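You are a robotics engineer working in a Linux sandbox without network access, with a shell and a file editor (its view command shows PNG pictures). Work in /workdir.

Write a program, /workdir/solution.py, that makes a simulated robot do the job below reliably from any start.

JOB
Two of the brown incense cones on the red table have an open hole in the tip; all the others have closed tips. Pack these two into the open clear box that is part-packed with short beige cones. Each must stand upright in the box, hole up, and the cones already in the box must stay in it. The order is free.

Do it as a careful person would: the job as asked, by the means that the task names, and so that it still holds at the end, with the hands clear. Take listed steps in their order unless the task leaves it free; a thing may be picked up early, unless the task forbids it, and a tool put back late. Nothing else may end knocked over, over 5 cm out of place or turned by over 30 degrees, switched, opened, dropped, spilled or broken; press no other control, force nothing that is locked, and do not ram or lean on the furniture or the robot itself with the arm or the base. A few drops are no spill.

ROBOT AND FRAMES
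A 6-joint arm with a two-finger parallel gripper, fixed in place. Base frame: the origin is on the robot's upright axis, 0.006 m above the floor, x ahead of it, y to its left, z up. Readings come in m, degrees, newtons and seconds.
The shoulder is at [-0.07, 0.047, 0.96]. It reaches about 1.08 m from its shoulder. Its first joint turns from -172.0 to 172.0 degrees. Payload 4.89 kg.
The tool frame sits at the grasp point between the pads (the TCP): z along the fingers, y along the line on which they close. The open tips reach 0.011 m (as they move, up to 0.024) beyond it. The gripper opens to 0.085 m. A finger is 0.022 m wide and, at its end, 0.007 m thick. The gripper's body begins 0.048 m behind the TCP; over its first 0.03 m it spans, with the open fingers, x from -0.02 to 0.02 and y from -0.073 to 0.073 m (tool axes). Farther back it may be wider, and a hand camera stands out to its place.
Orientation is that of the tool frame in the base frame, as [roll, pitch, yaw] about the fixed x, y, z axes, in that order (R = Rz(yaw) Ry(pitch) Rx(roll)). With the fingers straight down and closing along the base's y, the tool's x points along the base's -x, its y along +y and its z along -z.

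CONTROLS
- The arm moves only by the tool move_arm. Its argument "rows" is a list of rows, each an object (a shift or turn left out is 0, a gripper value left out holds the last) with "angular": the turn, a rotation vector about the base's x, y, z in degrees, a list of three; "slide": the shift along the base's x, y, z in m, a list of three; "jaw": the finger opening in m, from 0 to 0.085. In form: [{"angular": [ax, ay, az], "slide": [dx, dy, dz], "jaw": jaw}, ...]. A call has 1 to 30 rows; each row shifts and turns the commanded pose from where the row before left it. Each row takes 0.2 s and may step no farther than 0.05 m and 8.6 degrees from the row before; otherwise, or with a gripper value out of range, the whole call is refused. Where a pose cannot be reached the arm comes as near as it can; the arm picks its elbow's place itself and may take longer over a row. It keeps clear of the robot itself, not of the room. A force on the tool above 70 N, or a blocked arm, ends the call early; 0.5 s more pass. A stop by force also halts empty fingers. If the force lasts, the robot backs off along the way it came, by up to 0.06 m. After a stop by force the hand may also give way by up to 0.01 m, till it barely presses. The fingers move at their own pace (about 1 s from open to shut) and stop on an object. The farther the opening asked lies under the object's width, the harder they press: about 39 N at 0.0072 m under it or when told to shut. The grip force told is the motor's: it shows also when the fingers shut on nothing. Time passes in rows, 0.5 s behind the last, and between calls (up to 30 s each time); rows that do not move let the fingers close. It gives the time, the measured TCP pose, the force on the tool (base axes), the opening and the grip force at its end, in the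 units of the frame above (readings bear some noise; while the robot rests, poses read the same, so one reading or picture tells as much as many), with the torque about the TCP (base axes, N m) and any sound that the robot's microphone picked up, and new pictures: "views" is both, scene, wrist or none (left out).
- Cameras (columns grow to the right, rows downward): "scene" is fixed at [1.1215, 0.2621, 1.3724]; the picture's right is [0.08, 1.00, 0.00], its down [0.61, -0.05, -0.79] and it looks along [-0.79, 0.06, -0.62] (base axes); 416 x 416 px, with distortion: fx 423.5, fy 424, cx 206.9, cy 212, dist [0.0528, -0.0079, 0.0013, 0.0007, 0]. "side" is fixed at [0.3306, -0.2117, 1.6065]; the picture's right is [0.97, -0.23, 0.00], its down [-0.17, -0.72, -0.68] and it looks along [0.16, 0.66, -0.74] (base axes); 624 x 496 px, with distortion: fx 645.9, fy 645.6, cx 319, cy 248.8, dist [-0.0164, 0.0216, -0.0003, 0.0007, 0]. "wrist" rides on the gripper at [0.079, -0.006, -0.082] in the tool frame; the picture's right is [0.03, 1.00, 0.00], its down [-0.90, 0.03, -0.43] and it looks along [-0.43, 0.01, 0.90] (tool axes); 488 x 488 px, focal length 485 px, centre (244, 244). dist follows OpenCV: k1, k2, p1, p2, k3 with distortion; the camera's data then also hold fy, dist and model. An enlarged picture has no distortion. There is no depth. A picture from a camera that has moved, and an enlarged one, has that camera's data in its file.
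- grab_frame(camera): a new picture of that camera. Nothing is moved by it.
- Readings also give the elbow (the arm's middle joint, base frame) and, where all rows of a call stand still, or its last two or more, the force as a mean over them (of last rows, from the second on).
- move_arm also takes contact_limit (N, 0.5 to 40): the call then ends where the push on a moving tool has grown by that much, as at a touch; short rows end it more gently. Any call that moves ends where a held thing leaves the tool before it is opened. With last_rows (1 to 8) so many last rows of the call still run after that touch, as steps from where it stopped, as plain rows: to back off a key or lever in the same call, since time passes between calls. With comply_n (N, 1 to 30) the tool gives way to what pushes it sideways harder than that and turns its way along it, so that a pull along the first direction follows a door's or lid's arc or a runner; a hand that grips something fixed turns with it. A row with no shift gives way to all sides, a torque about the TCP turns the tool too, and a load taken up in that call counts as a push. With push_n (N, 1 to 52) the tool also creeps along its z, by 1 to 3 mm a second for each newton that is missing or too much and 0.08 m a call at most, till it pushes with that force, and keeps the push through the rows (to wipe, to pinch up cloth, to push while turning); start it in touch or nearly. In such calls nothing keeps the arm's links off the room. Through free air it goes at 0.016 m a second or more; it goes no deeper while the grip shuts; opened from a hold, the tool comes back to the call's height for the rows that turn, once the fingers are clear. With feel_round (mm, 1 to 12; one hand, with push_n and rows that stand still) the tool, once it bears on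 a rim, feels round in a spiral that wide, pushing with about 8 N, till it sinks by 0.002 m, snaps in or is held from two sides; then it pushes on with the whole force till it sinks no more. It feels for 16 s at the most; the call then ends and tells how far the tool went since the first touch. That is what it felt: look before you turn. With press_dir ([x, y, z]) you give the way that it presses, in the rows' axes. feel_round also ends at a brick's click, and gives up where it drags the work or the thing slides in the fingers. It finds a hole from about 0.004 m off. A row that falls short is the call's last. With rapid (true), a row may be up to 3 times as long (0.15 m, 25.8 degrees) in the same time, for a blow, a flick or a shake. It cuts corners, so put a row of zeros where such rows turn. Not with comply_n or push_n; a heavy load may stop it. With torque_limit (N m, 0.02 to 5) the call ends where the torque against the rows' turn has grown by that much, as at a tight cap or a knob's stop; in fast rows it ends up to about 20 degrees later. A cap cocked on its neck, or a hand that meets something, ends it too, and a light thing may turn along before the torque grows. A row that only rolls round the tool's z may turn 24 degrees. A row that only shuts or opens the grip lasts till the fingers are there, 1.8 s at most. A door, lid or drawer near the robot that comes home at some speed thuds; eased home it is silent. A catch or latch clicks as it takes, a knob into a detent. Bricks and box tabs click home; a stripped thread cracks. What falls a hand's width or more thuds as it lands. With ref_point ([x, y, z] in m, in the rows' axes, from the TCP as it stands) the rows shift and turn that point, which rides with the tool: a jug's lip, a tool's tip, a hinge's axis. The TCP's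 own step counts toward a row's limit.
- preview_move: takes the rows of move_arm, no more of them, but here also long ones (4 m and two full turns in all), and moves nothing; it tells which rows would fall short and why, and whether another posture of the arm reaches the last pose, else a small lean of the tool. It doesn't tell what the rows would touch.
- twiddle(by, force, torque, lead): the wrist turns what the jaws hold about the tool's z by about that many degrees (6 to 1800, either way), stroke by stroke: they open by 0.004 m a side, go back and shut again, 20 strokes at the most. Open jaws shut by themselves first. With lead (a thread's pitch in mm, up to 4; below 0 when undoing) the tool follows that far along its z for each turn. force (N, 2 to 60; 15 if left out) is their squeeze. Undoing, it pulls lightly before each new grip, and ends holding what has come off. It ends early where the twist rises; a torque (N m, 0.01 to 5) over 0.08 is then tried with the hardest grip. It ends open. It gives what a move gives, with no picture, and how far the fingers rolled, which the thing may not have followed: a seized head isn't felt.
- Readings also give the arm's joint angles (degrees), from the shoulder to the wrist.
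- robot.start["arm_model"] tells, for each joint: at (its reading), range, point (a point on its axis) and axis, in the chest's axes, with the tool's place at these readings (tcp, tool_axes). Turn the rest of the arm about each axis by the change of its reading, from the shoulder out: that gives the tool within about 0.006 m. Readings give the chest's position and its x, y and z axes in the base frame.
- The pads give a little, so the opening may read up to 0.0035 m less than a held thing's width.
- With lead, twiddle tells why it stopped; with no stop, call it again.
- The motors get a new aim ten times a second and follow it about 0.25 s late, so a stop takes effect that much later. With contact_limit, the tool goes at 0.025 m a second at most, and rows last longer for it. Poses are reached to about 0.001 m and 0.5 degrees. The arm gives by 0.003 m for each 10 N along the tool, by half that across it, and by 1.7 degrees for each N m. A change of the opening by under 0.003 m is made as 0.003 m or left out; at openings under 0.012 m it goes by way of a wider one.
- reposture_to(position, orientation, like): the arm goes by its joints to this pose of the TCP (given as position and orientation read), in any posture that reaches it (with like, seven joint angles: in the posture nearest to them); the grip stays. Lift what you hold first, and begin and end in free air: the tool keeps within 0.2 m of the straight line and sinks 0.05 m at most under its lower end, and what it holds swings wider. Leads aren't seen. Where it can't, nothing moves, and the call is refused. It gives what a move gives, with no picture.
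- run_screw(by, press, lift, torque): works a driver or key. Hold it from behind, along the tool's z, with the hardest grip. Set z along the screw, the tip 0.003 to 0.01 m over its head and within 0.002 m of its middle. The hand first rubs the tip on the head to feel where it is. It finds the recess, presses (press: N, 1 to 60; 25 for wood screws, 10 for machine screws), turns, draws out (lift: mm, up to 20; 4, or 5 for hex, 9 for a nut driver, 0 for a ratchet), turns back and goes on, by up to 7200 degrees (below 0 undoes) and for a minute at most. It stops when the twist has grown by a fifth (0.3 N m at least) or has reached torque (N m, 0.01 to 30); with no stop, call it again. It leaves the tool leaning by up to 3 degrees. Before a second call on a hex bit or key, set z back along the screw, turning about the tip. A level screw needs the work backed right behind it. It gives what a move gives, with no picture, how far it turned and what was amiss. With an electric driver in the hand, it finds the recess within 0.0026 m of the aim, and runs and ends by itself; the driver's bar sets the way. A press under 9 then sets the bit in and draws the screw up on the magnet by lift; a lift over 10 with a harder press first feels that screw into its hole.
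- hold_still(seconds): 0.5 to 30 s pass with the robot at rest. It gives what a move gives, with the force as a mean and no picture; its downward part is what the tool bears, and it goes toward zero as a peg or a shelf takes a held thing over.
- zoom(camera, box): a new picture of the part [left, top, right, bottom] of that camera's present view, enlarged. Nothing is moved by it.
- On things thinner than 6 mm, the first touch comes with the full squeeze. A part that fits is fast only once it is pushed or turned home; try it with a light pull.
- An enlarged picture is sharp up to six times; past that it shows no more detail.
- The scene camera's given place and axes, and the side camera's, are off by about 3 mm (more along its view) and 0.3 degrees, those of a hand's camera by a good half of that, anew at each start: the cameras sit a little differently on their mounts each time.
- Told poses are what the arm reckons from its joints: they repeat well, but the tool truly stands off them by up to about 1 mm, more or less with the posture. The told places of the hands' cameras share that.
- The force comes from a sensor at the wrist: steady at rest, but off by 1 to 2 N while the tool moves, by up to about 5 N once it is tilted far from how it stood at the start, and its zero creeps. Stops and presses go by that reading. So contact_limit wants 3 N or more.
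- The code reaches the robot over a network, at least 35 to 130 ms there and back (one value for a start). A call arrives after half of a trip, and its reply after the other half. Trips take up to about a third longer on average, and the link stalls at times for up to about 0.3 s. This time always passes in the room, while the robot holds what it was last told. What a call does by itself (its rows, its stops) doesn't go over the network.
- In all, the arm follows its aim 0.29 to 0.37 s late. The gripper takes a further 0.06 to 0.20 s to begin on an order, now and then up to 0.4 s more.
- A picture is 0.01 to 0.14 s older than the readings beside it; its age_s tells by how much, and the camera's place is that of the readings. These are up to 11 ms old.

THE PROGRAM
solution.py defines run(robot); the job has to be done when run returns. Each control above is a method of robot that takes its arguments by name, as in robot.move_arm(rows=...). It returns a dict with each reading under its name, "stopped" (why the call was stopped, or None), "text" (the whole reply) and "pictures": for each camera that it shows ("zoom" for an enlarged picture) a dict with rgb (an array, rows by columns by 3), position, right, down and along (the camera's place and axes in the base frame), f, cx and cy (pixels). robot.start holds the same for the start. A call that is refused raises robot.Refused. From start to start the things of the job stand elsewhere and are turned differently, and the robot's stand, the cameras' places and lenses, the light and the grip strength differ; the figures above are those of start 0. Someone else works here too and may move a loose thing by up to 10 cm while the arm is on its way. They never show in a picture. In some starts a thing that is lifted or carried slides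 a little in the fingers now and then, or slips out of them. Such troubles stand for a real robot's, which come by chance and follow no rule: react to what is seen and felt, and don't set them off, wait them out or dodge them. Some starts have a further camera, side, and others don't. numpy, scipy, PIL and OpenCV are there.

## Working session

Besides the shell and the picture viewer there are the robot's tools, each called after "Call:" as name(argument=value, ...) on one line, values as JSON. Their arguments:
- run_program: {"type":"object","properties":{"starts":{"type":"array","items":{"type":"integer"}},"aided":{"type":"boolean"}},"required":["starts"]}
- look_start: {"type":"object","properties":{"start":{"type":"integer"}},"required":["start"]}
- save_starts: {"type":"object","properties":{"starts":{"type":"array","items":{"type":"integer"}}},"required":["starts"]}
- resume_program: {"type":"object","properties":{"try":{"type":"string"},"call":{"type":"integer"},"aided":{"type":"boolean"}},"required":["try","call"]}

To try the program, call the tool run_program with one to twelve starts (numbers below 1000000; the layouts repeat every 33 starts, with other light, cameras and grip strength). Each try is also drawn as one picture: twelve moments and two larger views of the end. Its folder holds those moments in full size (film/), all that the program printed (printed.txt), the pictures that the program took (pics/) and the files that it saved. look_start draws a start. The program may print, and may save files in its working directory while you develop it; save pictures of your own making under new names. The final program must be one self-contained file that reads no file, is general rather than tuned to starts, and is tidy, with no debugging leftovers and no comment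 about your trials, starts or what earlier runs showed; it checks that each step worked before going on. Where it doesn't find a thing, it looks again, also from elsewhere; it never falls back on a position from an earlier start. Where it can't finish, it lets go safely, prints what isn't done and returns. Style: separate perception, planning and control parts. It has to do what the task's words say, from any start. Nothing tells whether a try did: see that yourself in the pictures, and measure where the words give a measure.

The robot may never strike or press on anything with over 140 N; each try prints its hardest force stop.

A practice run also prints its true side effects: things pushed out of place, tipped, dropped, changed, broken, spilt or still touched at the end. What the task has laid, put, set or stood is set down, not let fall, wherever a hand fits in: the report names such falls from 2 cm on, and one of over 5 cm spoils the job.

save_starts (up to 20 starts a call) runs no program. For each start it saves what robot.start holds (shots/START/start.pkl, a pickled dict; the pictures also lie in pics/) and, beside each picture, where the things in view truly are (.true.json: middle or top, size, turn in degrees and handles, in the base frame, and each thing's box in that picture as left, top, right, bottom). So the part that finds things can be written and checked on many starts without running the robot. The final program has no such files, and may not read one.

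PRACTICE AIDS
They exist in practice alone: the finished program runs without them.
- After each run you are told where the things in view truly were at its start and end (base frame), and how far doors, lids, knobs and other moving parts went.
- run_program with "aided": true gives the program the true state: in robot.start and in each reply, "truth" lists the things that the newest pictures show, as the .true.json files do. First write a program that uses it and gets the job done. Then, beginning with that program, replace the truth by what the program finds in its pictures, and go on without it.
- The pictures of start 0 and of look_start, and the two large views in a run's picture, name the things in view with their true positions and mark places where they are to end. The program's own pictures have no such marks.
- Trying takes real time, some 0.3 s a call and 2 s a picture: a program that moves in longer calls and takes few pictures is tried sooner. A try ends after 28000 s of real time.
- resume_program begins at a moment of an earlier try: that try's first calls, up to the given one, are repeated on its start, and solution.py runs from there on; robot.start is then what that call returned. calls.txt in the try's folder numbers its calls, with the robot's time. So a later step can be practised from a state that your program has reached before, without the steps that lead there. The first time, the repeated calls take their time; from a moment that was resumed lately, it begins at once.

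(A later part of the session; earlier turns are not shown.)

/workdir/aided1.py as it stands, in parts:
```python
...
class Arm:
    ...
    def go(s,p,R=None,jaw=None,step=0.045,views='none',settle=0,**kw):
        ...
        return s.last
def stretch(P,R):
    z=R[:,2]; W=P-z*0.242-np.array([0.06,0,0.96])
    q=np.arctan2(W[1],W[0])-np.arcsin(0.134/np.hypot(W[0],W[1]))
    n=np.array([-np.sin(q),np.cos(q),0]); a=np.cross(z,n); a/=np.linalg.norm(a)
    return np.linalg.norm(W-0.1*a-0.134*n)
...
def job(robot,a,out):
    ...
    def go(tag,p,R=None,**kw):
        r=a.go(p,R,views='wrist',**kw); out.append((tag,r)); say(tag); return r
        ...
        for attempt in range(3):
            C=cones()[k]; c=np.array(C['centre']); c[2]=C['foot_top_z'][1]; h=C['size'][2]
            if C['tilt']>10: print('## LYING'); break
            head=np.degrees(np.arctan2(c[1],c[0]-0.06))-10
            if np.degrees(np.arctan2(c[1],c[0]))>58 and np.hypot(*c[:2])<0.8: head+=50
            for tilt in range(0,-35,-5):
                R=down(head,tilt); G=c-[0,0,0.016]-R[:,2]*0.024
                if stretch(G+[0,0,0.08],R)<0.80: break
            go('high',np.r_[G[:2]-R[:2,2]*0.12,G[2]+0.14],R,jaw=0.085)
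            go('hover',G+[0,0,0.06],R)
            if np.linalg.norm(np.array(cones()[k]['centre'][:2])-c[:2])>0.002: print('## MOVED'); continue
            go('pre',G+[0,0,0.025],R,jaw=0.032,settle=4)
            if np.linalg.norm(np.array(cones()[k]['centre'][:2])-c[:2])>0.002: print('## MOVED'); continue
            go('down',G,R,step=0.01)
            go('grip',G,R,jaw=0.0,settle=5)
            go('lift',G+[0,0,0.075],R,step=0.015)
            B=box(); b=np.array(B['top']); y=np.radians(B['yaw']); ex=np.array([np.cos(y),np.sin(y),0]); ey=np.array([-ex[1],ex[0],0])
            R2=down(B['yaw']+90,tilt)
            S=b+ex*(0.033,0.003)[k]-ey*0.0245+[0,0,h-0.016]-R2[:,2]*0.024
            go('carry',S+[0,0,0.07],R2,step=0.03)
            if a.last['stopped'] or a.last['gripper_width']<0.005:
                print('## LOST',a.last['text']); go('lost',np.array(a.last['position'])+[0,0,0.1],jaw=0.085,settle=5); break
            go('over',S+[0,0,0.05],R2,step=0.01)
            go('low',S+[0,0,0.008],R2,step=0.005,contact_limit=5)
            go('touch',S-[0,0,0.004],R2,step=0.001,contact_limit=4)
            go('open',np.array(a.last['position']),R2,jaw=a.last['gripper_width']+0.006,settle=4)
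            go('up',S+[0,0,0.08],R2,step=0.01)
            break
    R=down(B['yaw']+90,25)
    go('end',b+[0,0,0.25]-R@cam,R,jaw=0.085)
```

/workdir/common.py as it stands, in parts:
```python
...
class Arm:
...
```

View /workdir/my/g.png

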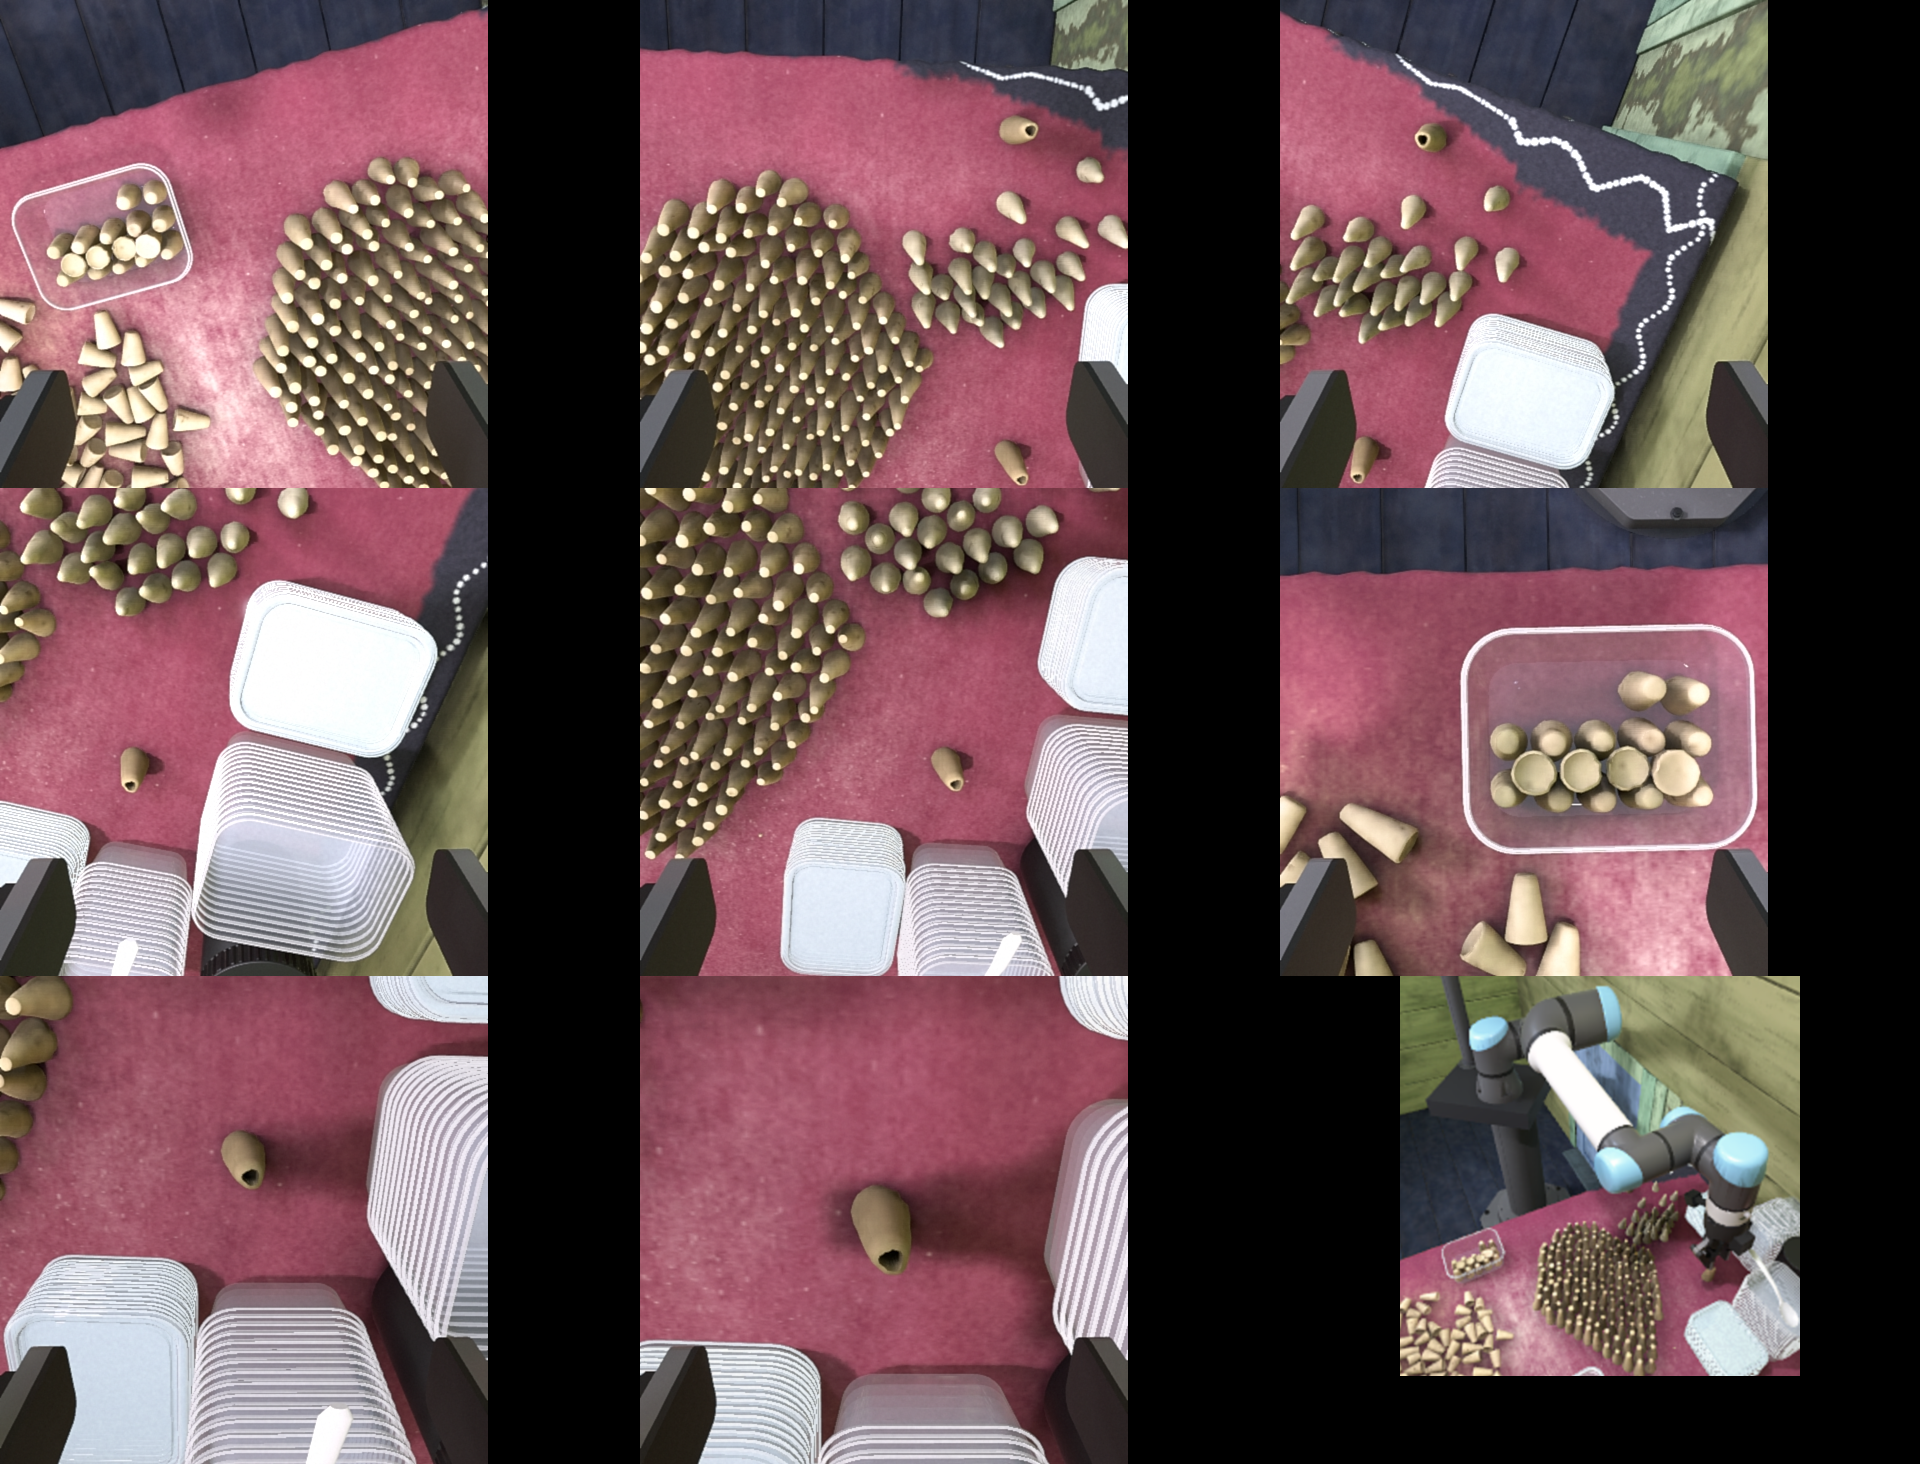

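```bash
cd /workdir; python3 - <<'E'
s=open('aided1.py').read()
s=s.replace("def stretch(","LOG=open('log.txt','w')\ndef print(*a): LOG.write(' '.join(map(str,a))+'\\n'); LOG.flush()\ndef stretch(")
s=s.replace("            go('hover',","            if np.hypot(*c[:2])>0.8: break\n            go('hover',")
s=s.replace("G[2]+0.14],R,jaw=0.085)","G[2]+0.16],R,jaw=0.085)")
s=s.replace("            go('high',","            a.go(np.r_[a.last['position'][:2],G[2]+0.16])\n            go('high',")
s=s.replace("(0.033,0.003)","(0.031,0.003)").replace("+0.006,settle=4","+0.004,settle=4")
open('solution.py','w').write(s); open('aided2.py','w').write(s)
E
```

```text
(no output)
```

Call:
run_program(starts=[1,4,7,8,9,10,12,18,20,25], aided=true)

```text
start 1: the program ran to its end; ended at 49 s after 23 calls; force stops 0; side effects: none; picture: runs/006_start1/film.png
truly, at the start (base frame, m): dark hollow-tipped incense cone middle [0.619, 0.682, 0.782], turned 87.0 degrees; open box top [0.656, 0.197, 0.764], turned -40.0 degrees; dark hollow-tipped incense cone middle [0.268, 0.7, 0.785], turned 83.0 degrees; short incense cone middle [0.61, 0.208, 0.778], turned -40.0 degrees; short incense cone middle [0.642, 0.227, 0.785], turned -39.0 degrees; short incense cone middle [0.625, 0.193, 0.78], turned -40.0 degrees; short incense cone middle [0.624, 0.226, 0.778], turned -40.0 degrees; short incense cone middle [0.64, 0.211, 0.777], turned -39.0 degrees; short incense cone middle [0.639, 0.242, 0.781], turned -39.0 degrees; short incense cone middle [0.657, 0.214, 0.778], turned -40.0 degrees; part-packed cone box middle [0.656, 0.197, 0.784], turned -40.0 degrees; short incense cone middle [0.657, 0.229, 0.78], turned -40.0 degrees; short incense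 cone middle [0.657, 0.198, 0.779], turned -39.0 degrees; short incense cone middle [0.674, 0.2, 0.78], turned -40.0 degrees; short incense cone middle [0.674, 0.183, 0.781], turned -40.0 degrees; short incense cone middle [0.673, 0.216, 0.778], turned -40.0 degrees
truly, at the end (base frame, m): dark hollow-tipped incense cone middle [0.619, 0.682, 0.782], turned 87.0 degrees; open box top [0.656, 0.197, 0.764], turned -40.0 degrees; dark hollow-tipped incense cone middle [0.642, 0.175, 0.787], turned 20.0 degrees; short incense cone middle [0.674, 0.2, 0.78], turned -40.0 degrees; short incense cone middle [0.642, 0.227, 0.785], turned -39.0 degrees; short incense cone middle [0.657, 0.214, 0.778], turned -40.0 degrees; short incense cone middle [0.689, 0.187, 0.78], turned -40.0 degrees; short incense cone middle [0.673, 0.216, 0.778], turned -40.0 degrees; short incense cone middle [0.657, 0.229, 0.78], turned -40.0 degrees; part-packed cone box middle [0.656, 0.197, 0.784], turned -40.0 degrees; short incense cone middle [0.69, 0.203, 0.777], turned -40.0 degrees; short incense cone middle [0.674, 0.183, 0.781], turned -40.0 degrees; short incense cone middle [0.657, 0.198, 0.779], turned -39.0 degrees; short incense cone middle [0.704, 0.187, 0.78], turned -40.0 degrees; short incense cone middle [0.639, 0.242, 0.781], turned -39.0 degrees; short incense cone middle [0.64, 0.211, 0.777], turned -39.0 degrees

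start 4: the program ran to its end; ended at 51 s after 27 calls; force stops 0; side effects: none; picture: runs/006_start4/film.png
truly, at the start (base frame, m): dark hollow-tipped incense cone middle [0.303, 0.705, 0.781], turned -96.0 degrees; open box top [0.663, 0.306, 0.763], turned -47.0 degrees; dark hollow-tipped incense cone middle [0.441, 0.563, 0.784], turned 26.0 degrees; mottled tan incense cone middle [0.466, 0.482, 0.777], turned -73.0 degrees; short incense cone middle [0.62, 0.323, 0.777], turned -47.0 degrees; mottled tan incense cone middle [0.546, 0.46, 0.782], turned -46.0 degrees; mottled tan incense cone middle [0.512, 0.481, 0.777], turned -46.0 degrees; short incense cone middle [0.632, 0.306, 0.779], turned -47.0 degrees; mottled tan incense cone middle [0.534, 0.479, 0.777], turned -46.0 degrees; short incense cone middle [0.635, 0.338, 0.777], turned -47.0 degrees; mottled tan incense cone middle [0.587, 0.445, 0.779], turned -46.0 degrees; short incense cone middle [0.653, 0.338, 0.784], turned -47.0 degrees; mottled tan incense cone middle [0.571, 0.463, 0.779], turned -46.0 degrees; mottled tan incense cone middle [0.484, 0.516, 0.782], turned -20.0 degrees; mottled tan incense cone middle [0.557, 0.481, 0.782], turned -46.0 degrees; short incense cone middle [0.649, 0.322, 0.776], turned -46.0 degrees
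truly, at the end (base frame, m): dark hollow-tipped incense cone middle [0.27, 0.758, 0.781], turned -85.0 degrees; open box top [0.663, 0.306, 0.763], turned -47.0 degrees; dark hollow-tipped incense cone middle [0.647, 0.287, 0.786], turned 23.0 degrees; short incense cone middle [0.653, 0.338, 0.784], turned -46.0 degrees; short incense cone middle [0.681, 0.307, 0.779], turned -47.0 degrees; short incense cone middle [0.666, 0.322, 0.777], turned -47.0 degrees; short incense cone middle [0.695, 0.292, 0.779], turned -47.0 degrees; short incense cone middle [0.683, 0.323, 0.777], turned -47.0 degrees; short incense cone middle [0.669, 0.338, 0.779], turned -47.0 degrees; part-packed cone box middle [0.663, 0.306, 0.783], turned -47.0 degrees; short incense cone middle [0.697, 0.307, 0.776], turned -47.0 degrees; short incense cone middle [0.665, 0.306, 0.778], turned -47.0 degrees; short incense cone middle [0.679, 0.29, 0.78], turned -48.0 degrees; short incense cone middle [0.653, 0.353, 0.78], turned -47.0 degrees; short incense cone middle [0.71, 0.29, 0.779], turned -47.0 degrees; short incense cone middle [0.649, 0.321, 0.776], turned -46.0 degrees

start 7: the program ran to its end; ended at 53 s after 23 calls; force stops 0; side effects: none; picture: runs/006_start7/film.png
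truly, at the start (base frame, m): dark hollow-tipped incense cone middle [0.279, 0.63, 0.77], turned 10.0 degrees; open box top [0.635, 0.361, 0.752], turned -43.0 degrees; dark hollow-tipped incense cone middle [0.476, 0.867, 0.773], turned -145.0 degrees; pale slim incense cone middle [0.274, 0.731, 0.768], turned -63.0 degrees; pale slim incense cone middle [0.306, 0.685, 0.771], turned -42.0 degrees; pale slim incense cone middle [0.327, 0.666, 0.768], turned -42.0 degrees; pale slim incense cone middle [0.328, 0.689, 0.768], turned -42.0 degrees; pale slim incense cone middle [0.36, 0.594, 0.769], turned -33.0 degrees; pale slim incense cone middle [0.346, 0.677, 0.768], turned -42.0 degrees; pale slim incense cone middle [0.345, 0.703, 0.768], turned -42.0 degrees; clear box lid middle [0.305, 0.818, 0.803], turned -42.0 degrees; clear box lid middle [0.305, 0.818, 0.799], turned -41.0 degrees; pale slim incense cone middle [0.341, 0.725, 0.768], turned -42.0 degrees; pale slim incense cone middle [0.367, 0.676, 0.768], turned -42.0 degrees; pale slim incense cone middle [0.374, 0.656, 0.769], turned -42.0 degrees; clear box lid middle [0.305, 0.818, 0.795], turned -41.0 degrees
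truly, at the end (base frame, m): dark hollow-tipped incense cone middle [0.639, 0.321, 0.772], turned -48.0 degrees; open box top [0.635, 0.361, 0.752], turned -43.0 degrees; dark hollow-tipped incense cone middle [0.476, 0.867, 0.773], turned -145.0 degrees; short incense cone middle [0.623, 0.392, 0.773], turned -42.0 degrees; short incense cone middle [0.653, 0.363, 0.769], turned -43.0 degrees; short incense cone middle [0.637, 0.378, 0.767], turned -43.0 degrees; short incense cone middle [0.668, 0.349, 0.769], turned -43.0 degrees; short incense cone middle [0.654, 0.379, 0.767], turned -43.0 degrees; short incense cone middle [0.638, 0.393, 0.768], turned -43.0 degrees; part-packed cone box middle [0.635, 0.361, 0.773], turned -43.0 degrees; short incense cone middle [0.669, 0.365, 0.766], turned -43.0 degrees; short incense cone middle [0.637, 0.361, 0.768], turned -42.0 degrees; short incense cone middle [0.652, 0.346, 0.769], turned -43.0 degrees; short incense cone middle [0.621, 0.407, 0.769], turned -42.0 degrees; short incense cone middle [0.683, 0.348, 0.769], turned -43.0 degrees; short incense cone middle [0.62, 0.375, 0.766], turned -42.0 degrees

start 8: the program ran to its end; ended at 70 s after 36 calls; force stops 0; side effects: none; picture: runs/006_start8/film.png
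truly, at the start (base frame, m): dark hollow-tipped incense cone middle [0.341, 0.545, 0.785], turned 177.0 degrees; open box top [0.623, 0.234, 0.767], turned -44.0 degrees; dark hollow-tipped incense cone middle [0.282, 0.649, 0.788], turned 7.0 degrees; short incense cone middle [0.655, 0.204, 0.784], turned -44.0 degrees; short incense cone middle [0.591, 0.232, 0.783], turned -44.0 degrees; short incense cone middle [0.64, 0.219, 0.784], turned -44.0 degrees; short incense cone middle [0.656, 0.222, 0.783], turned -44.0 degrees; part-packed cone box middle [0.623, 0.234, 0.787], turned -44.0 degrees; short incense cone middle [0.641, 0.236, 0.783], turned -44.0 degrees; short incense cone middle [0.624, 0.235, 0.782], turned -43.0 degrees; short incense cone middle [0.578, 0.249, 0.781], turned -44.0 degrees; short incense cone middle [0.625, 0.251, 0.781], turned -44.0 degrees; short incense cone middle [0.671, 0.221, 0.783], turned -44.0 degrees; short incense cone middle [0.608, 0.249, 0.781], turned -43.0 degrees; short incense cone middle [0.611, 0.265, 0.788], turned -43.0 degrees; short incense cone middle [0.73, 0.154, 0.772], turned -79.0 degrees
truly, at the end (base frame, m): dark hollow-tipped incense cone middle [0.628, 0.195, 0.787], turned -179.0 degrees; open box top [0.623, 0.234, 0.767], turned -44.0 degrees; dark hollow-tipped incense cone middle [0.283, 0.649, 0.788], turned 9.0 degrees; short incense cone middle [0.641, 0.236, 0.783], turned -44.0 degrees; short incense cone middle [0.611, 0.265, 0.787], turned -42.0 degrees; short incense cone middle [0.625, 0.251, 0.781], turned -44.0 degrees; short incense cone middle [0.656, 0.222, 0.783], turned -44.0 degrees; short incense cone middle [0.642, 0.252, 0.781], turned -44.0 degrees; short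 incense cone middle [0.626, 0.266, 0.783], turned -44.0 degrees; part-packed cone box middle [0.623, 0.234, 0.787], turned -44.0 degrees; short incense cone middle [0.657, 0.237, 0.78], turned -44.0 degrees; short incense cone middle [0.624, 0.234, 0.782], turned -43.0 degrees; short incense cone middle [0.64, 0.219, 0.784], turned -44.0 degrees; short incense cone middle [0.61, 0.28, 0.784], turned -43.0 degrees; short incense cone middle [0.671, 0.221, 0.783], turned -44.0 degrees; short incense cone middle [0.608, 0.248, 0.781], turned -42.0 degrees

start 9: the program ran to its end; ended at 68 s after 34 calls; force stops 0; side effects: none; picture: runs/006_start9/film.png
truly, at the start (base frame, m): dark hollow-tipped incense cone middle [0.292, 0.595, 0.78], turned 93.0 degrees; open box top [0.701, 0.341, 0.762], turned -35.0 degrees; dark hollow-tipped incense cone middle [0.393, 0.571, 0.783], turned 62.0 degrees; pale slim incense cone middle [0.352, 0.602, 0.778], turned -69.0 degrees; mottled tan incense cone middle [0.508, 0.505, 0.776], turned -39.0 degrees; pale slim incense cone middle [0.355, 0.627, 0.778], turned -50.0 degrees; mottled tan incense cone middle [0.52, 0.487, 0.776], turned -39.0 degrees; mottled tan incense cone middle [0.494, 0.543, 0.776], turned -39.0 degrees; mottled tan incense cone middle [0.511, 0.528, 0.782], turned -39.0 degrees; pale slim incense cone middle [0.421, 0.623, 0.779], turned -39.0 degrees; mottled tan incense cone middle [0.542, 0.488, 0.777], turned -39.0 degrees; pale slim incense cone middle [0.446, 0.609, 0.78], turned -51.0 degrees; mottled tan incense cone middle [0.53, 0.514, 0.776], turned -39.0 degrees; mottled tan incense cone middle [0.499, 0.566, 0.776], turned -39.0 degrees; mottled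 tan incense cone middle [0.557, 0.47, 0.782], turned -39.0 degrees; pale slim incense cone middle [0.391, 0.642, 0.779], turned -39.0 degrees
truly, at the end (base frame, m): dark hollow-tipped incense cone middle [0.718, 0.3, 0.782], turned 39.0 degrees; open box top [0.701, 0.341, 0.762], turned -35.0 degrees; dark hollow-tipped incense cone middle [0.69, 0.317, 0.785], turned 67.0 degrees; short incense cone middle [0.718, 0.346, 0.779], turned -35.0 degrees; short incense cone middle [0.684, 0.37, 0.782], turned -33.0 degrees; short incense cone middle [0.7, 0.358, 0.777], turned -35.0 degrees; short incense cone middle [0.735, 0.334, 0.779], turned -35.0 degrees; short incense cone middle [0.717, 0.362, 0.777], turned -35.0 degrees; short incense cone middle [0.699, 0.373, 0.779], turned -35.0 degrees; part-packed cone box middle [0.701, 0.341, 0.783], turned -35.0 degrees; short incense cone middle [0.734, 0.35, 0.776], turned -35.0 degrees; short incense cone middle [0.702, 0.342, 0.778], turned -34.0 degrees; short incense cone middle [0.72, 0.329, 0.78], turned -35.0 degrees; short incense cone middle [0.681, 0.385, 0.779], turned -34.0 degrees; short incense cone middle [0.75, 0.335, 0.779], turned -35.0 degrees; short incense cone middle [0.684, 0.353, 0.776], turned -34.0 degrees

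start 10: the program ran to its end; ended at 42 s after 23 calls; force stops 0; side effects: cone dark tipped; picture: runs/006_start10/film.png
truly, at the start (base frame, m): dark hollow-tipped incense cone middle [0.37, 0.583, 0.782], turned -33.0 degrees; open box top [0.644, 0.376, 0.764], turned -50.0 degrees; dark hollow-tipped incense cone middle [0.455, 0.85, 0.785], turned 149.0 degrees; short incense cone middle [0.672, 0.343, 0.781], turned -50.0 degrees; short incense cone middle [0.658, 0.359, 0.781], turned -51.0 degrees; short incense cone middle [0.612, 0.378, 0.781], turned -50.0 degrees; short incense cone middle [0.675, 0.36, 0.781], turned -50.0 degrees; part-packed cone box middle [0.644, 0.376, 0.784], turned -50.0 degrees; short incense cone middle [0.661, 0.376, 0.781], turned -50.0 degrees; short incense cone middle [0.645, 0.377, 0.779], turned -50.0 degrees; short incense cone middle [0.689, 0.358, 0.781], turned -50.0 degrees; short incense cone middle [0.601, 0.395, 0.778], turned -50.0 degrees; short incense cone middle [0.648, 0.392, 0.778], turned -50.0 degrees; short incense cone middle [0.678, 0.376, 0.778], turned -50.0 degrees; short incense cone middle [0.635, 0.408, 0.785], turned -49.0 degrees; short incense cone middle [0.617, 0.41, 0.779], turned -50.0 degrees
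truly, at the end (base frame, m): dark hollow-tipped incense cone middle [0.449, 0.53, 0.773], turned -105.0 degrees; open box top [0.644, 0.376, 0.764], turned -50.0 degrees; dark hollow-tipped incense cone middle [0.455, 0.85, 0.785], turned 149.0 degrees; short incense cone middle [0.661, 0.376, 0.781], turned -50.0 degrees; short incense cone middle [0.635, 0.408, 0.785], turned -49.0 degrees; short incense cone middle [0.648, 0.392, 0.778], turned -50.0 degrees; short incense cone middle [0.675, 0.36, 0.781], turned -50.0 degrees; short incense cone middle [0.664, 0.392, 0.778], turned -50.0 degrees; short incense cone middle [0.651, 0.408, 0.78], turned -50.0 degrees; part-packed cone box middle [0.644, 0.376, 0.784], turned -50.0 degrees; short incense cone middle [0.678, 0.376, 0.778], turned -50.0 degrees; short incense cone middle [0.658, 0.359, 0.781], turned -51.0 degrees; short incense cone middle [0.645, 0.377, 0.779], turned -50.0 degrees; short incense cone middle [0.689, 0.358, 0.781], turned -50.0 degrees; short incense cone middle [0.636, 0.424, 0.781], turned -50.0 degrees; short incense cone middle [0.63, 0.392, 0.778], turned -49.0 degrees

start 12: the program ran to its end; ended at 68 s after 34 calls; force stops 0; side effects: none; picture: runs/006_start12/film.png
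truly, at the start (base frame, m): dark hollow-tipped incense cone middle [0.283, 0.625, 0.785], turned -71.0 degrees; open box top [0.665, 0.221, 0.767], turned -35.0 degrees; dark hollow-tipped incense cone middle [0.425, 0.48, 0.788], turned 26.0 degrees; short incense cone middle [0.634, 0.215, 0.784], turned -35.0 degrees; short incense cone middle [0.701, 0.197, 0.784], turned -35.0 degrees; short incense cone middle [0.684, 0.209, 0.784], turned -36.0 degrees; part-packed cone box middle [0.665, 0.221, 0.787], turned -35.0 degrees; short incense cone middle [0.699, 0.214, 0.784], turned -35.0 degrees; short incense cone middle [0.619, 0.229, 0.781], turned -35.0 degrees; short incense cone middle [0.666, 0.222, 0.782], turned -35.0 degrees; short incense cone middle [0.682, 0.226, 0.784], turned -35.0 degrees; short incense cone middle [0.801, 0.13, 0.773], turned -175.0 degrees; short incense cone middle [0.79, 0.148, 0.773], turned -173.0 degrees; short incense cone middle [0.648, 0.234, 0.781], turned -34.0 degrees; short incense cone middle [0.665, 0.238, 0.781], turned -35.0 degrees; short incense cone middle [0.714, 0.215, 0.784], turned -35.0 degrees
truly, at the end (base frame, m): dark hollow-tipped incense cone middle [0.676, 0.183, 0.787], turned -125.0 degrees; open box top [0.666, 0.22, 0.767], turned -35.0 degrees; dark hollow-tipped incense cone middle [0.655, 0.197, 0.79], turned 39.0 degrees; short incense cone middle [0.683, 0.225, 0.784], turned -35.0 degrees; short incense cone middle [0.665, 0.237, 0.781], turned -35.0 degrees; short incense cone middle [0.7, 0.213, 0.784], turned -35.0 degrees; short incense cone middle [0.647, 0.247, 0.782], turned -33.0 degrees; short incense cone middle [0.681, 0.241, 0.781], turned -35.0 degrees; short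 incense cone middle [0.664, 0.252, 0.783], turned -35.0 degrees; part-packed cone box middle [0.666, 0.22, 0.787], turned -35.0 degrees; short incense cone middle [0.698, 0.229, 0.781], turned -35.0 degrees; short incense cone middle [0.684, 0.208, 0.784], turned -35.0 degrees; short incense cone middle [0.667, 0.22, 0.782], turned -33.0 degrees; short incense cone middle [0.715, 0.215, 0.784], turned -34.0 degrees; short incense cone middle [0.645, 0.264, 0.784], turned -33.0 degrees; short incense cone middle [0.647, 0.23, 0.781], turned -31.0 degrees

start 18: the program ran to its end; ended at 72 s after 34 calls; force stops 0; side effects: none; picture: runs/006_start18/film.png
truly, at the start (base frame, m): dark hollow-tipped incense cone middle [0.282, 0.522, 0.772], turned 48.0 degrees; open box top [0.62, 0.273, 0.754], turned -48.0 degrees; dark hollow-tipped incense cone middle [0.25, 0.671, 0.775], turned -44.0 degrees; short incense cone middle [0.588, 0.274, 0.771], turned -48.0 degrees; part-packed cone box middle [0.62, 0.273, 0.775], turned -48.0 degrees; short incense cone middle [0.638, 0.274, 0.771], turned -48.0 degrees; short incense cone middle [0.635, 0.257, 0.771], turned -48.0 degrees; short incense cone middle [0.652, 0.259, 0.771], turned -48.0 degrees; short incense cone middle [0.65, 0.242, 0.771], turned -48.0 degrees; short incense cone middle [0.577, 0.291, 0.768], turned -48.0 degrees; short incense cone middle [0.61, 0.305, 0.775], turned -47.0 degrees; short incense cone middle [0.621, 0.274, 0.769], turned -47.0 degrees; short incense cone middle [0.623, 0.29, 0.768], turned -48.0 degrees; short incense cone middle [0.606, 0.289, 0.768], turned -47.0 degrees; short incense cone middle [0.592, 0.306, 0.769], turned -48.0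 degrees; short incense cone middle [0.666, 0.257, 0.771], turned -48.0 degrees
truly, at the end (base frame, m): dark hollow-tipped incense cone middle [0.623, 0.232, 0.774], turned -17.0 degrees; open box top [0.62, 0.272, 0.754], turned -47.0 degrees; dark hollow-tipped incense cone middle [0.605, 0.253, 0.777], turned -111.0 degrees; short incense cone middle [0.638, 0.273, 0.771], turned -47.0 degrees; short incense cone middle [0.623, 0.289, 0.768], turned -47.0 degrees; short incense cone middle [0.652, 0.258, 0.771], turned -48.0 degrees; short incense cone middle [0.609, 0.303, 0.769], turned -46.0 degrees; short incense cone middle [0.64, 0.289, 0.768], turned -47.0 degrees; short incense cone middle [0.626, 0.304, 0.77], turned -47.0 degrees; part-packed cone box middle [0.62, 0.272, 0.775], turned -47.0 degrees; short incense cone middle [0.654, 0.274, 0.768], turned -47.0 degrees; short incense cone middle [0.622, 0.272, 0.769], turned -46.0 degrees; short incense cone middle [0.636, 0.256, 0.771], turned -48.0 degrees; short incense cone middle [0.61, 0.319, 0.771], turned -46.0 degrees; short incense cone middle [0.667, 0.256, 0.771], turned -47.0 degrees; short incense cone middle [0.605, 0.286, 0.768], turned -44.0 degrees

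start 20: the program ran to its end; ended at 62 s after 30 calls; force stops 0; side effects: cone dark tipped; cone dark on the floor; cone dark was dropped, not set down; picture: runs/006_start20/film.png
truly, at the start (base frame, m): dark hollow-tipped incense cone middle [0.205, 0.578, 0.786], turned 140.0 degrees; open box top [0.598, 0.337, 0.768], turned -28.0 degrees; dark hollow-tipped incense cone middle [0.311, 0.509, 0.789], turned 171.0 degrees; mottled tan incense cone middle [0.399, 0.428, 0.782], turned -22.0 degrees; mottled tan incense cone middle [0.377, 0.497, 0.782], turned -89.0 degrees; mottled tan incense cone middle [0.43, 0.511, 0.787], turned -40.0 degrees; mottled tan incense cone middle [0.413, 0.526, 0.782], turned -40.0 degrees; pale slim incense cone middle [0.352, 0.567, 0.784], turned -53.0 degrees; mottled tan incense cone middle [0.46, 0.471, 0.782], turned -40.0 degrees; mottled tan incense cone middle [0.448, 0.497, 0.782], turned -40.0 degrees; mottled tan incense cone middle [0.406, 0.554, 0.782], turned -59.0 degrees; mottled tan incense cone middle [0.474, 0.453, 0.787], turned -40.0 degrees; mottled tan incense cone middle [0.434, 0.535, 0.782], turned -40.0 degrees; mottled tan incense cone middle [0.45, 0.52, 0.782], turned -40.0 degrees; mottled tan incense cone middle [0.469, 0.491, 0.782], turned -40.0 degrees; mottled tan incense cone middle [0.483, 0.475, 0.787], turned -40.0 degrees
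truly, at the end (base frame, m): dark hollow-tipped incense cone middle [0.179, 0.437, 0.013], turned 119.0 degrees; open box top [0.598, 0.337, 0.768], turned -28.0 degrees; dark hollow-tipped incense cone middle [0.591, 0.315, 0.791], turned 129.0 degrees; short incense cone middle [0.578, 0.364, 0.789], turned -27.0 degrees; short incense cone middle [0.615, 0.344, 0.784], turned -28.0 degrees; short incense cone middle [0.596, 0.354, 0.782], turned -28.0 degrees; short incense cone middle [0.633, 0.334, 0.784], turned -28.0 degrees; short incense cone middle [0.612, 0.36, 0.782], turned -28.0 degrees; short incense cone middle [0.593, 0.369, 0.784], turned -28.0 degrees; part-packed cone box middle [0.598, 0.337, 0.788], turned -28.0 degrees; short incense cone middle [0.63, 0.35, 0.781], turned -28.0 degrees; short incense cone middle [0.599, 0.338, 0.783], turned -28.0 degrees; short incense cone middle [0.618, 0.327, 0.785], turned -28.0 degrees; short incense cone middle [0.573, 0.378, 0.785], turned -27.0 degrees; short incense cone middle [0.648, 0.337, 0.784], turned -28.0 degrees; short incense cone middle [0.58, 0.347, 0.781], turned -27.0 degrees

start 25: the program ran to its end; ended at 50 s after 23 calls; force stops 0; side effects: none; picture: runs/006_start25/film.png
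truly, at the start (base frame, m): dark hollow-tipped incense cone middle [0.296, 0.633, 0.77], turned -179.0 degrees; open box top [0.714, 0.248, 0.752], turned -31.0 degrees; dark hollow-tipped incense cone middle [0.638, 0.742, 0.774], turned -91.0 degrees; pale slim incense cone middle [0.387, 0.589, 0.771], turned -88.0 degrees; pale slim incense cone middle [0.447, 0.527, 0.769], turned -15.0 degrees; pale slim incense cone middle [0.436, 0.592, 0.768], turned -47.0 degrees; pale slim incense cone middle [0.407, 0.647, 0.768], turned -54.0 degrees; pale slim incense cone middle [0.439, 0.615, 0.768], turned -47.0 degrees; pale slim incense cone middle [0.455, 0.601, 0.768], turned -47.0 degrees; pale slim incense cone middle [0.498, 0.514, 0.772], turned -29.0 degrees; pale slim incense cone middle [0.488, 0.557, 0.769], turned -47.0 degrees; pale slim incense cone middle [0.482, 0.578, 0.769], turned -47.0 degrees; pale slim incense cone middle [0.476, 0.599, 0.768], turned -47.0 degrees; pale slim incense cone middle [0.457, 0.627, 0.768], turned -47.0 degrees
truly, at the end (base frame, m): dark hollow-tipped incense cone middle [0.73, 0.21, 0.772], turned 130.0 degrees; open box top [0.714, 0.246, 0.752], turned -30.0 degrees; dark hollow-tipped incense cone middle [0.638, 0.742, 0.774], turned -91.0 degrees; short incense cone middle [0.731, 0.253, 0.769], turned -30.0 degrees; short incense cone middle [0.695, 0.274, 0.772], turned -29.0 degrees; short incense cone middle [0.712, 0.264, 0.767], turned -30.0 degrees; short incense cone middle [0.749, 0.243, 0.769], turned -30.0 degrees; short incense cone middle [0.728, 0.269, 0.767], turned -30.0 degrees; short incense cone middle [0.71, 0.279, 0.769], turned -30.0 degrees; part-packed cone box middle [0.714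, 0.246, 0.773], turned -30.0 degrees; short incense cone middle [0.746, 0.258, 0.766], turned -30.0 degrees; short incense cone middle [0.715, 0.247, 0.768], turned -29.0 degrees; short incense cone middle [0.734, 0.236, 0.77], turned -30.0 degrees; short incense cone middle [0.69, 0.289, 0.77], turned -29.0 degrees; short incense cone middle [0.764, 0.245, 0.769], turned -30.0 degrees; short incense cone middle [0.696, 0.257, 0.766], turned -29.0 degrees
```

```bash
cd /workdir; f(){ echo "== $1"; grep -v -e survey -e '## box' runs/006_start$1/log.txt | sed 's/stopped in row \([0-9]*\): the force on the tool changed.*tool got/TOUCH\1/' | sed -n "$2" | cut -c1-330; }; f 4 2,6p; f 8 16,34p;  f 10 5,23p; f 20 5,10p; grep -h -e '## grip' -e '## over' runs/006_start{1,7,9,12,18,25}/log.txt | cut -c1-130
```

```text
== 4
## high 18.5 [0.3018, 0.7047, 0.9688] w 0.0851 0.1 None [([0.303, 0.705, 0.781], 0), ([0.441, 0.563, 0.784], 0)] [0.663, 0.306, 0.763] -47.0 []
## hover 19.8 [0.3031, 0.7043, 0.8684] w 0.0851 0.1 None [([0.303, 0.705, 0.781], 0), ([0.441, 0.563, 0.784], 0)] [0.663, 0.306, 0.763] -47.0 []
## pre 21.5 [0.3036, 0.7052, 0.8342] w 0.0323 0.1 None [([0.27, 0.758, 0.781], 0), ([0.441, 0.563, 0.784], 0)] [0.663, 0.306, 0.763] -47.0 []
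## MOVED
## high 24.8 [0.2696, 0.7582, 0.9691] w 0.0851 0.0 None [([0.27, 0.758, 0.781], 0), ([0.441, 0.563, 0.784], 0)] [0.663, 0.306, 0.763] -47.0 []
== 8
## low 41.2 [0.6287, 0.1956, 0.8234] w 0.0173 34.6 None [([0.627, 0.196, 0.794], 0), ([0.282, 0.649, 0.788], 0)] [0.623, 0.234, 0.767] -44.0 []
## touch 44.1 [0.6288, 0.1944, 0.8152] w 0.0173 34.9 TOUCH12 [([0.628, 0.195, 0.787], 0), ([0.282, 0.649, 0.788], 0)] [0.623, 0.234, 0.767] -44.0 []
## open 45.8 [0.6288, 0.1944, 0.8152] w 0.0215 0.0 None [([0.628, 0.195, 0.787], 0), ([0.282, 0.649, 0.788], 0)] [0.623, 0.234, 0.767] -44.0 []
## up 48.1 [0.6276, 0.1953, 0.8952] w 0.022 0.0 None [([0.628, 0.195, 0.787], 0), ([0.282, 0.649, 0.788], 0)] [0.623, 0.234, 0.767] -44.0 []
## high 53.4 [0.2823, 0.6481, 0.9792] w 0.0848 0.1 None [([0.628, 0.195, 0.787], 0), ([0.282, 0.649, 0.788], 0)] [0.623, 0.234, 0.767] -44.0 []
## hover 55.5 [0.2814, 0.6503, 0.8786] w 0.0848 0.0 None [([0.628, 0.195, 0.787], 0), ([0.282, 0.649, 0.788], 0)] [0.623, 0.234, 0.767] -44.0 []
## pre 57.2 [0.2819, 0.6483, 0.8442] w 0.0325 0.0 None [([0.628, 0.195, 0.787], 0), ([0.282, 0.649, 0.788], 0)] [0.623, 0.234, 0.767] -44.0 []
## down 58.6 [0.2818, 0.6485, 0.819] w 0.0325 0.0 None [([0.628, 0.195, 0.787], 0), ([0.282, 0.649, 0.788], 0)] [0.623, 0.234, 0.767] -44.0 []
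## grip 60.5 [0.2819, 0.6502, 0.8192] w 0.0155 34.2 None [([0.628, 0.195, 0.787], 0), ([0.282, 0.649, 0.788], 0)] [0.623, 0.234, 0.767] -44.0 []
## lift 61.8 [0.282, 0.6492, 0.8819] w 0.0 24.8 stopped in row 5: the held thing left the tool; the commanded pose is now the measured one [([0.628, 0.195, 0.787], 0), ([0.283, 0.649, 0.788], 0)] [0.623, 0.234, 0.767] -44.0 []
## carry 66.3 [0.609, 0.2137, 0.8915] w 0.0 24.7 None [([0.628, 0.195, 0.787], 0), ([0.283, 0.649, 0.788], 0)] [0.623, 0.234, 0.767] -44.0 []
## LOST time: 66.3
position: [0.609, 0.2137, 0.8915]
orientation: [-179.9, 0.0, -134.0]
ft_force: [0.6, -0.2, -0.5]
ft_torque: [0.01, 0.1, 0.0]
gripper_width: 0.0
gripper_force: 24.7
joint angles: [8.2, 20.9, 0.0, 103.9, 124.9, 90.1, -37.8]
== 10
## MOVED
## high 21.2 [0.4015, 0.5352, 0.9701] w 0.0853 0.0 None [([0.402, 0.534, 0.782], 0), ([0.455, 0.85, 0.785], 0)] [0.644, 0.376, 0.764] -50.0 []
## hover 22.5 [0.4025, 0.5335, 0.8708] w 0.0853 0.1 None [([0.402, 0.534, 0.782], 0), ([0.455, 0.85, 0.785], 0)] [0.644, 0.376, 0.764] -50.0 []
## pre 24.3 [0.4016, 0.5336, 0.8347] w 0.0319 0.1 None [([0.402, 0.534, 0.782], 0), ([0.455, 0.85, 0.785], 0)] [0.644, 0.376, 0.764] -50.0 []
## down 25.6 [0.402, 0.5339, 0.8098] w 0.0319 0.0 None [([0.402, 0.534, 0.782], 0), ([0.455, 0.85, 0.785], 0)] [0.644, 0.376, 0.764] -50.0 []
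## grip 27.6 [0.4027, 0.5339, 0.8103] w 0.0176 35.6 None [([0.403, 0.535, 0.783], 0), ([0.455, 0.85, 0.785], 0)] [0.644, 0.376, 0.764] -50.0 []
## lift 29.1 [0.4015, 0.534, 0.8779] w 0.0 27.8 stopped in row 5: the held thing left the tool; the commanded pose is now the measured one [([0.449, 0.53, 0.773], 94), ([0.455, 0.85, 0.785], 0)] [0.644, 0.376, 0.764] -50.0 []
## carry 32.0 [0.6459, 0.3359, 0.8828] w 0.0 27.3 None [([0.449, 0.53, 0.773], 94), ([0.455, 0.85, 0.785], 0)] [0.644, 0.376, 0.764] -50.0 []
## LOST time: 32.0
position: [0.6459, 0.3359, 0.8828]
orientation: [180.0, -0.2, -139.8]
ft_force: [-0.1, 0.3, 0.3]
ft_torque: [-0.07, -0.02, 0.0]
gripper_width: 0.0
gripper_force: 27.3
joint angles: [18.4, 31.7, 0.0, 88.3, 119.8, 90.0, -21.8]
elbow: [0.27, 0.0769, 1.3212]
joints allow a turn about the tool's z of: [190.0, -150.0]
chest position: [-0.0001, 0.0, 0.9599]
== 20
## down 22.3 [0.2046, 0.5779, 0.8138] w 0.0324 0.0 None [([0.205, 0.578, 0.786], 0), ([0.311, 0.509, 0.789], 0)] [0.598, 0.337, 0.768] -28.0 []
## grip 24.3 [0.2045, 0.5779, 0.814] w 0.0172 30.4 None [([0.207, 0.579, 0.786], 1), ([0.311, 0.509, 0.789], 0)] [0.598, 0.337, 0.768] -28.0 []
## lift 25.8 [0.2053, 0.578, 0.8686] w 0.0 21.3 stopped in row 5: the held thing left the tool; the commanded pose is now the measured one [([0.174, 0.529, 0.649], 80), ([0.311, 0.509, 0.789], 0)] [0.598, 0.337, 0.768] -28.0 []
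## carry 30.8 [0.613, 0.3015, 0.8858] w 0.0 22.0 None [([0.179, 0.437, 0.013], 103), ([0.311, 0.509, 0.789], 0)] [0.598, 0.337, 0.768] -28.0 ['heard: thud, thud']
## LOST time: 30.8
position: [0.613, 0.3015, 0.8858]
## grip 28.0 [0.2684, 0.7006, 0.8156] w 0.0153 20.4 None [([0.619, 0.682, 0.782], 0), ([0.269, 0.7, 0.785], 1)] [0.656, 0.197, 0.7
## over 37.2 [0.6429, 0.177, 0.8679] w 0.0153 21.2 None [([0.619, 0.682, 0.782], 0), ([0.642, 0.176, 0.837], 2)] [0.656, 0.197, 0.
## grip 28.6 [0.2782, 0.6306, 0.798] w 0.0175 32.7 None [([0.277, 0.629, 0.77], 0), ([0.476, 0.867, 0.773], 0)] [0.635, 0.361, 0.7
## over 35.7 [0.6409, 0.3224, 0.8504] w 0.0175 32.8 None [([0.639, 0.323, 0.822], 1), ([0.476, 0.867, 0.773], 0)] [0.635, 0.361, 0
## grip 22.6 [0.2921, 0.5949, 0.8077] w 0.0176 42.7 None [([0.294, 0.596, 0.781], 0), ([0.393, 0.571, 0.783], 0)] [0.701, 0.341, 0
## over 30.3 [0.7126, 0.3033, 0.8595] w 0.0176 43.0 None [([0.715, 0.302, 0.833], 1), ([0.393, 0.571, 0.783], 0)] [0.701, 0.341, 0
## grip 50.5 [0.3938, 0.5712, 0.8143] w 0.016 43.1 None [([0.715, 0.302, 0.782], 0), ([0.394, 0.57, 0.784], 0)] [0.701, 0.341, 0.7
## over 56.8 [0.6889, 0.3202, 0.8658] w 0.016 42.6 None [([0.715, 0.302, 0.782], 0), ([0.689, 0.319, 0.835], 0)] [0.701, 0.341, 0.
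## grip 23.4 [0.2838, 0.6257, 0.8131] w 0.0167 20.9 None [([0.282, 0.625, 0.785], 0), ([0.425, 0.48, 0.788], 0)] [0.665, 0.221, 0.
## over 30.9 [0.6767, 0.1835, 0.865] w 0.0167 21.1 None [([0.675, 0.184, 0.837], 0), ([0.425, 0.48, 0.788], 0)] [0.665, 0.221, 0.7
## grip 50.5 [0.4249, 0.4802, 0.819] w 0.0156 21.0 None [([0.676, 0.183, 0.787], 0), ([0.425, 0.479, 0.788], 1)] [0.666, 0.22, 0.7
## over 57.0 [0.6547, 0.1984, 0.8713] w 0.0156 21.0 None [([0.676, 0.183, 0.787], 0), ([0.655, 0.197, 0.84], 1)] [0.666, 0.22, 0.7
## grip 24.7 [0.2826, 0.5219, 0.8002] w 0.0169 41.4 None [([0.283, 0.521, 0.772], 0), ([0.25, 0.671, 0.775], 0)] [0.62, 0.273, 0.7
## over 31.5 [0.6227, 0.2339, 0.8516] w 0.0169 41.7 None [([0.622, 0.233, 0.823], 1), ([0.25, 0.671, 0.775], 0)] [0.62, 0.273, 0.7
## grip 53.3 [0.25, 0.6706, 0.8058] w 0.0156 41.5 None [([0.623, 0.232, 0.774], 0), ([0.25, 0.67, 0.775], 0)] [0.62, 0.272, 0.754]
## over 60.9 [0.6045, 0.2533, 0.8583] w 0.0148 41.6 None [([0.623, 0.232, 0.774], 0), ([0.604, 0.253, 0.825], 1)] [0.62, 0.272, 0.
## grip 24.1 [0.2961, 0.6331, 0.7975] w 0.0177 22.6 None [([0.298, 0.634, 0.771], 0), ([0.638, 0.742, 0.774], 0)] [0.714, 0.248, 0
## over 32.2 [0.7277, 0.2112, 0.8501] w 0.0177 22.9 None [([0.729, 0.211, 0.823], 0), ([0.638, 0.742, 0.774], 0)] [0.714, 0.248, 0
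```

```bash
cd /workdir; grep -e ' 24.3 ' runs/006_start10/calls.txt; grep '## pre' runs/006_start20/log.txt | head -1 | cut -c1-40; sed -n 9,13p runs/006_start20/calls.txt; cat common.py > solution.py; sed -i "s/^        print('go'.*$//" solution.py; cat >> solution.py <<'E'
DEPTH=0.026; UNDER=0.004
def run(robot):
    a=Arm(robot)
    def cone(): return sorted([t for t in a.last['truth'] if 'hollow' in t['name']],key=lambda t:np.linalg.norm(np.array(t['centre'])-a.last['position']))[0]
    def go(tag,p,**kw):
        a.go(p,**kw); c=cone(); print(tag,a.last['time'],a.last['position'],a.last['gripper_width'],a.last['gripper_force'],str(a.last['stopped'])[:40],c['centre'],c['tilt'])
    C=cone(); G=np.r_[C['centre'][:2],C['foot_top_z'][1]-DEPTH+0.024]
    go('down',G,step=0.01); go('grip',G,jaw=0.0,settle=5)
    go('ease',G,jaw=a.last['gripper_width']-UNDER,settle=2)
    go('lift',G+[0,0,0.075],step=0.015)
    go('then',np.array(a.last['position']),settle=5)
E
```

```text
15 24.3 s move_arm
## pre 21.0 [0.2053, 0.5777, 0.8397] w 0
9 17.9 s move_arm
10 19.2 s move_arm
11 21.0 s move_arm
12 22.3 s move_arm
13 24.3 s move_arm
```

Call:
resume_program(try="006_start10", call=15, aided=true)

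```text
start 10: the program ran to its end; ended at 33 s after 5 calls; force stops 0; side effects: cone dark tipped; picture: runs/007_start10/film.png
truly, at the start (base frame, m): dark hollow-tipped incense cone middle [0.37, 0.583, 0.782], turned -33.0 degrees; open box top [0.644, 0.376, 0.764], turned -50.0 degrees; dark hollow-tipped incense cone middle [0.455, 0.85, 0.785], turned 149.0 degrees; short incense cone middle [0.672, 0.343, 0.781], turned -50.0 degrees; short incense cone middle [0.658, 0.359, 0.781], turned -51.0 degrees; short incense cone middle [0.612, 0.378, 0.781], turned -50.0 degrees; short incense cone middle [0.675, 0.36, 0.781], turned -50.0 degrees; part-packed cone box middle [0.644, 0.376, 0.784], turned -50.0 degrees; short incense cone middle [0.661, 0.376, 0.781], turned -50.0 degrees; short incense cone middle [0.645, 0.377, 0.779], turned -50.0 degrees; short incense cone middle [0.689, 0.358, 0.781], turned -50.0 degrees; short incense cone middle [0.601, 0.395, 0.778], turned -50.0 degrees; short incense cone middle [0.648, 0.392, 0.778], turned -50.0 degrees; short incense cone middle [0.678, 0.376, 0.778], turned -50.0 degrees; short incense cone middle [0.635, 0.408, 0.785], turned -49.0 degrees; short incense cone middle [0.617, 0.41, 0.779], turned -50.0 degrees
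truly, at the end (base frame, m): dark hollow-tipped incense cone middle [0.434, 0.533, 0.773], turned -94.0 degrees; open box top [0.644, 0.376, 0.764], turned -50.0 degrees; dark hollow-tipped incense cone middle [0.455, 0.85, 0.785], turned 149.0 degrees; mottled tan incense cone middle [0.433, 0.564, 0.784], turned -23.0 degrees; mottled tan incense cone middle [0.466, 0.548, 0.778], turned -39.0 degrees; mottled tan incense cone middle [0.453, 0.586, 0.778], turned -39.0 degrees; mottled tan incense cone middle [0.479, 0.53, 0.778], turned -39.0 degrees; pale slim incense cone middle [0.398, 0.624, 0.782], turned -43.0 degrees; mottled tan incense cone middle [0.488, 0.557, 0.778], turned -39.0 degrees; mottled tan incense cone middle [0.458, 0.609, 0.778], turned -39.0 degrees; mottled tan incense cone middle [0.475, 0.594, 0.778], turned -39.0 degrees; mottled tan incense cone middle [0.501, 0.531, 0.778], turned -39.0 degrees; mottled tan incense cone middle [0.491, 0.579, 0.779], turned -39.0 degrees; mottled tan incense cone middle [0.509, 0.551, 0.778], turned -39.0 degrees; mottled tan incense cone middle [0.515, 0.513, 0.784], turned -39.0 degrees; mottled tan incense cone middle [0.48, 0.616, 0.782], turned -39.0 degrees
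down 25.9 [0.4019, 0.5341, 0.7992] 0.0319 0.1 None [0.402, 0.534, 0.782] 0
grip 28.2 [0.4021, 0.5337, 0.8001] 0.0199 35.6 None [0.402, 0.535, 0.782] 1
ease 29.5 [0.4026, 0.5341, 0.8001] 0.0199 22.1 None [0.403, 0.535, 0.782] 1
lift 31.1 [0.4025, 0.5341, 0.8695] 0.016 0.2 stopped in row 5: the held thing left th [0.434, 0.533, 0.773] 94
then 33.0 [0.4023, 0.5341, 0.8697] 0.016 0.1 None [0.434, 0.533, 0.773] 94
```

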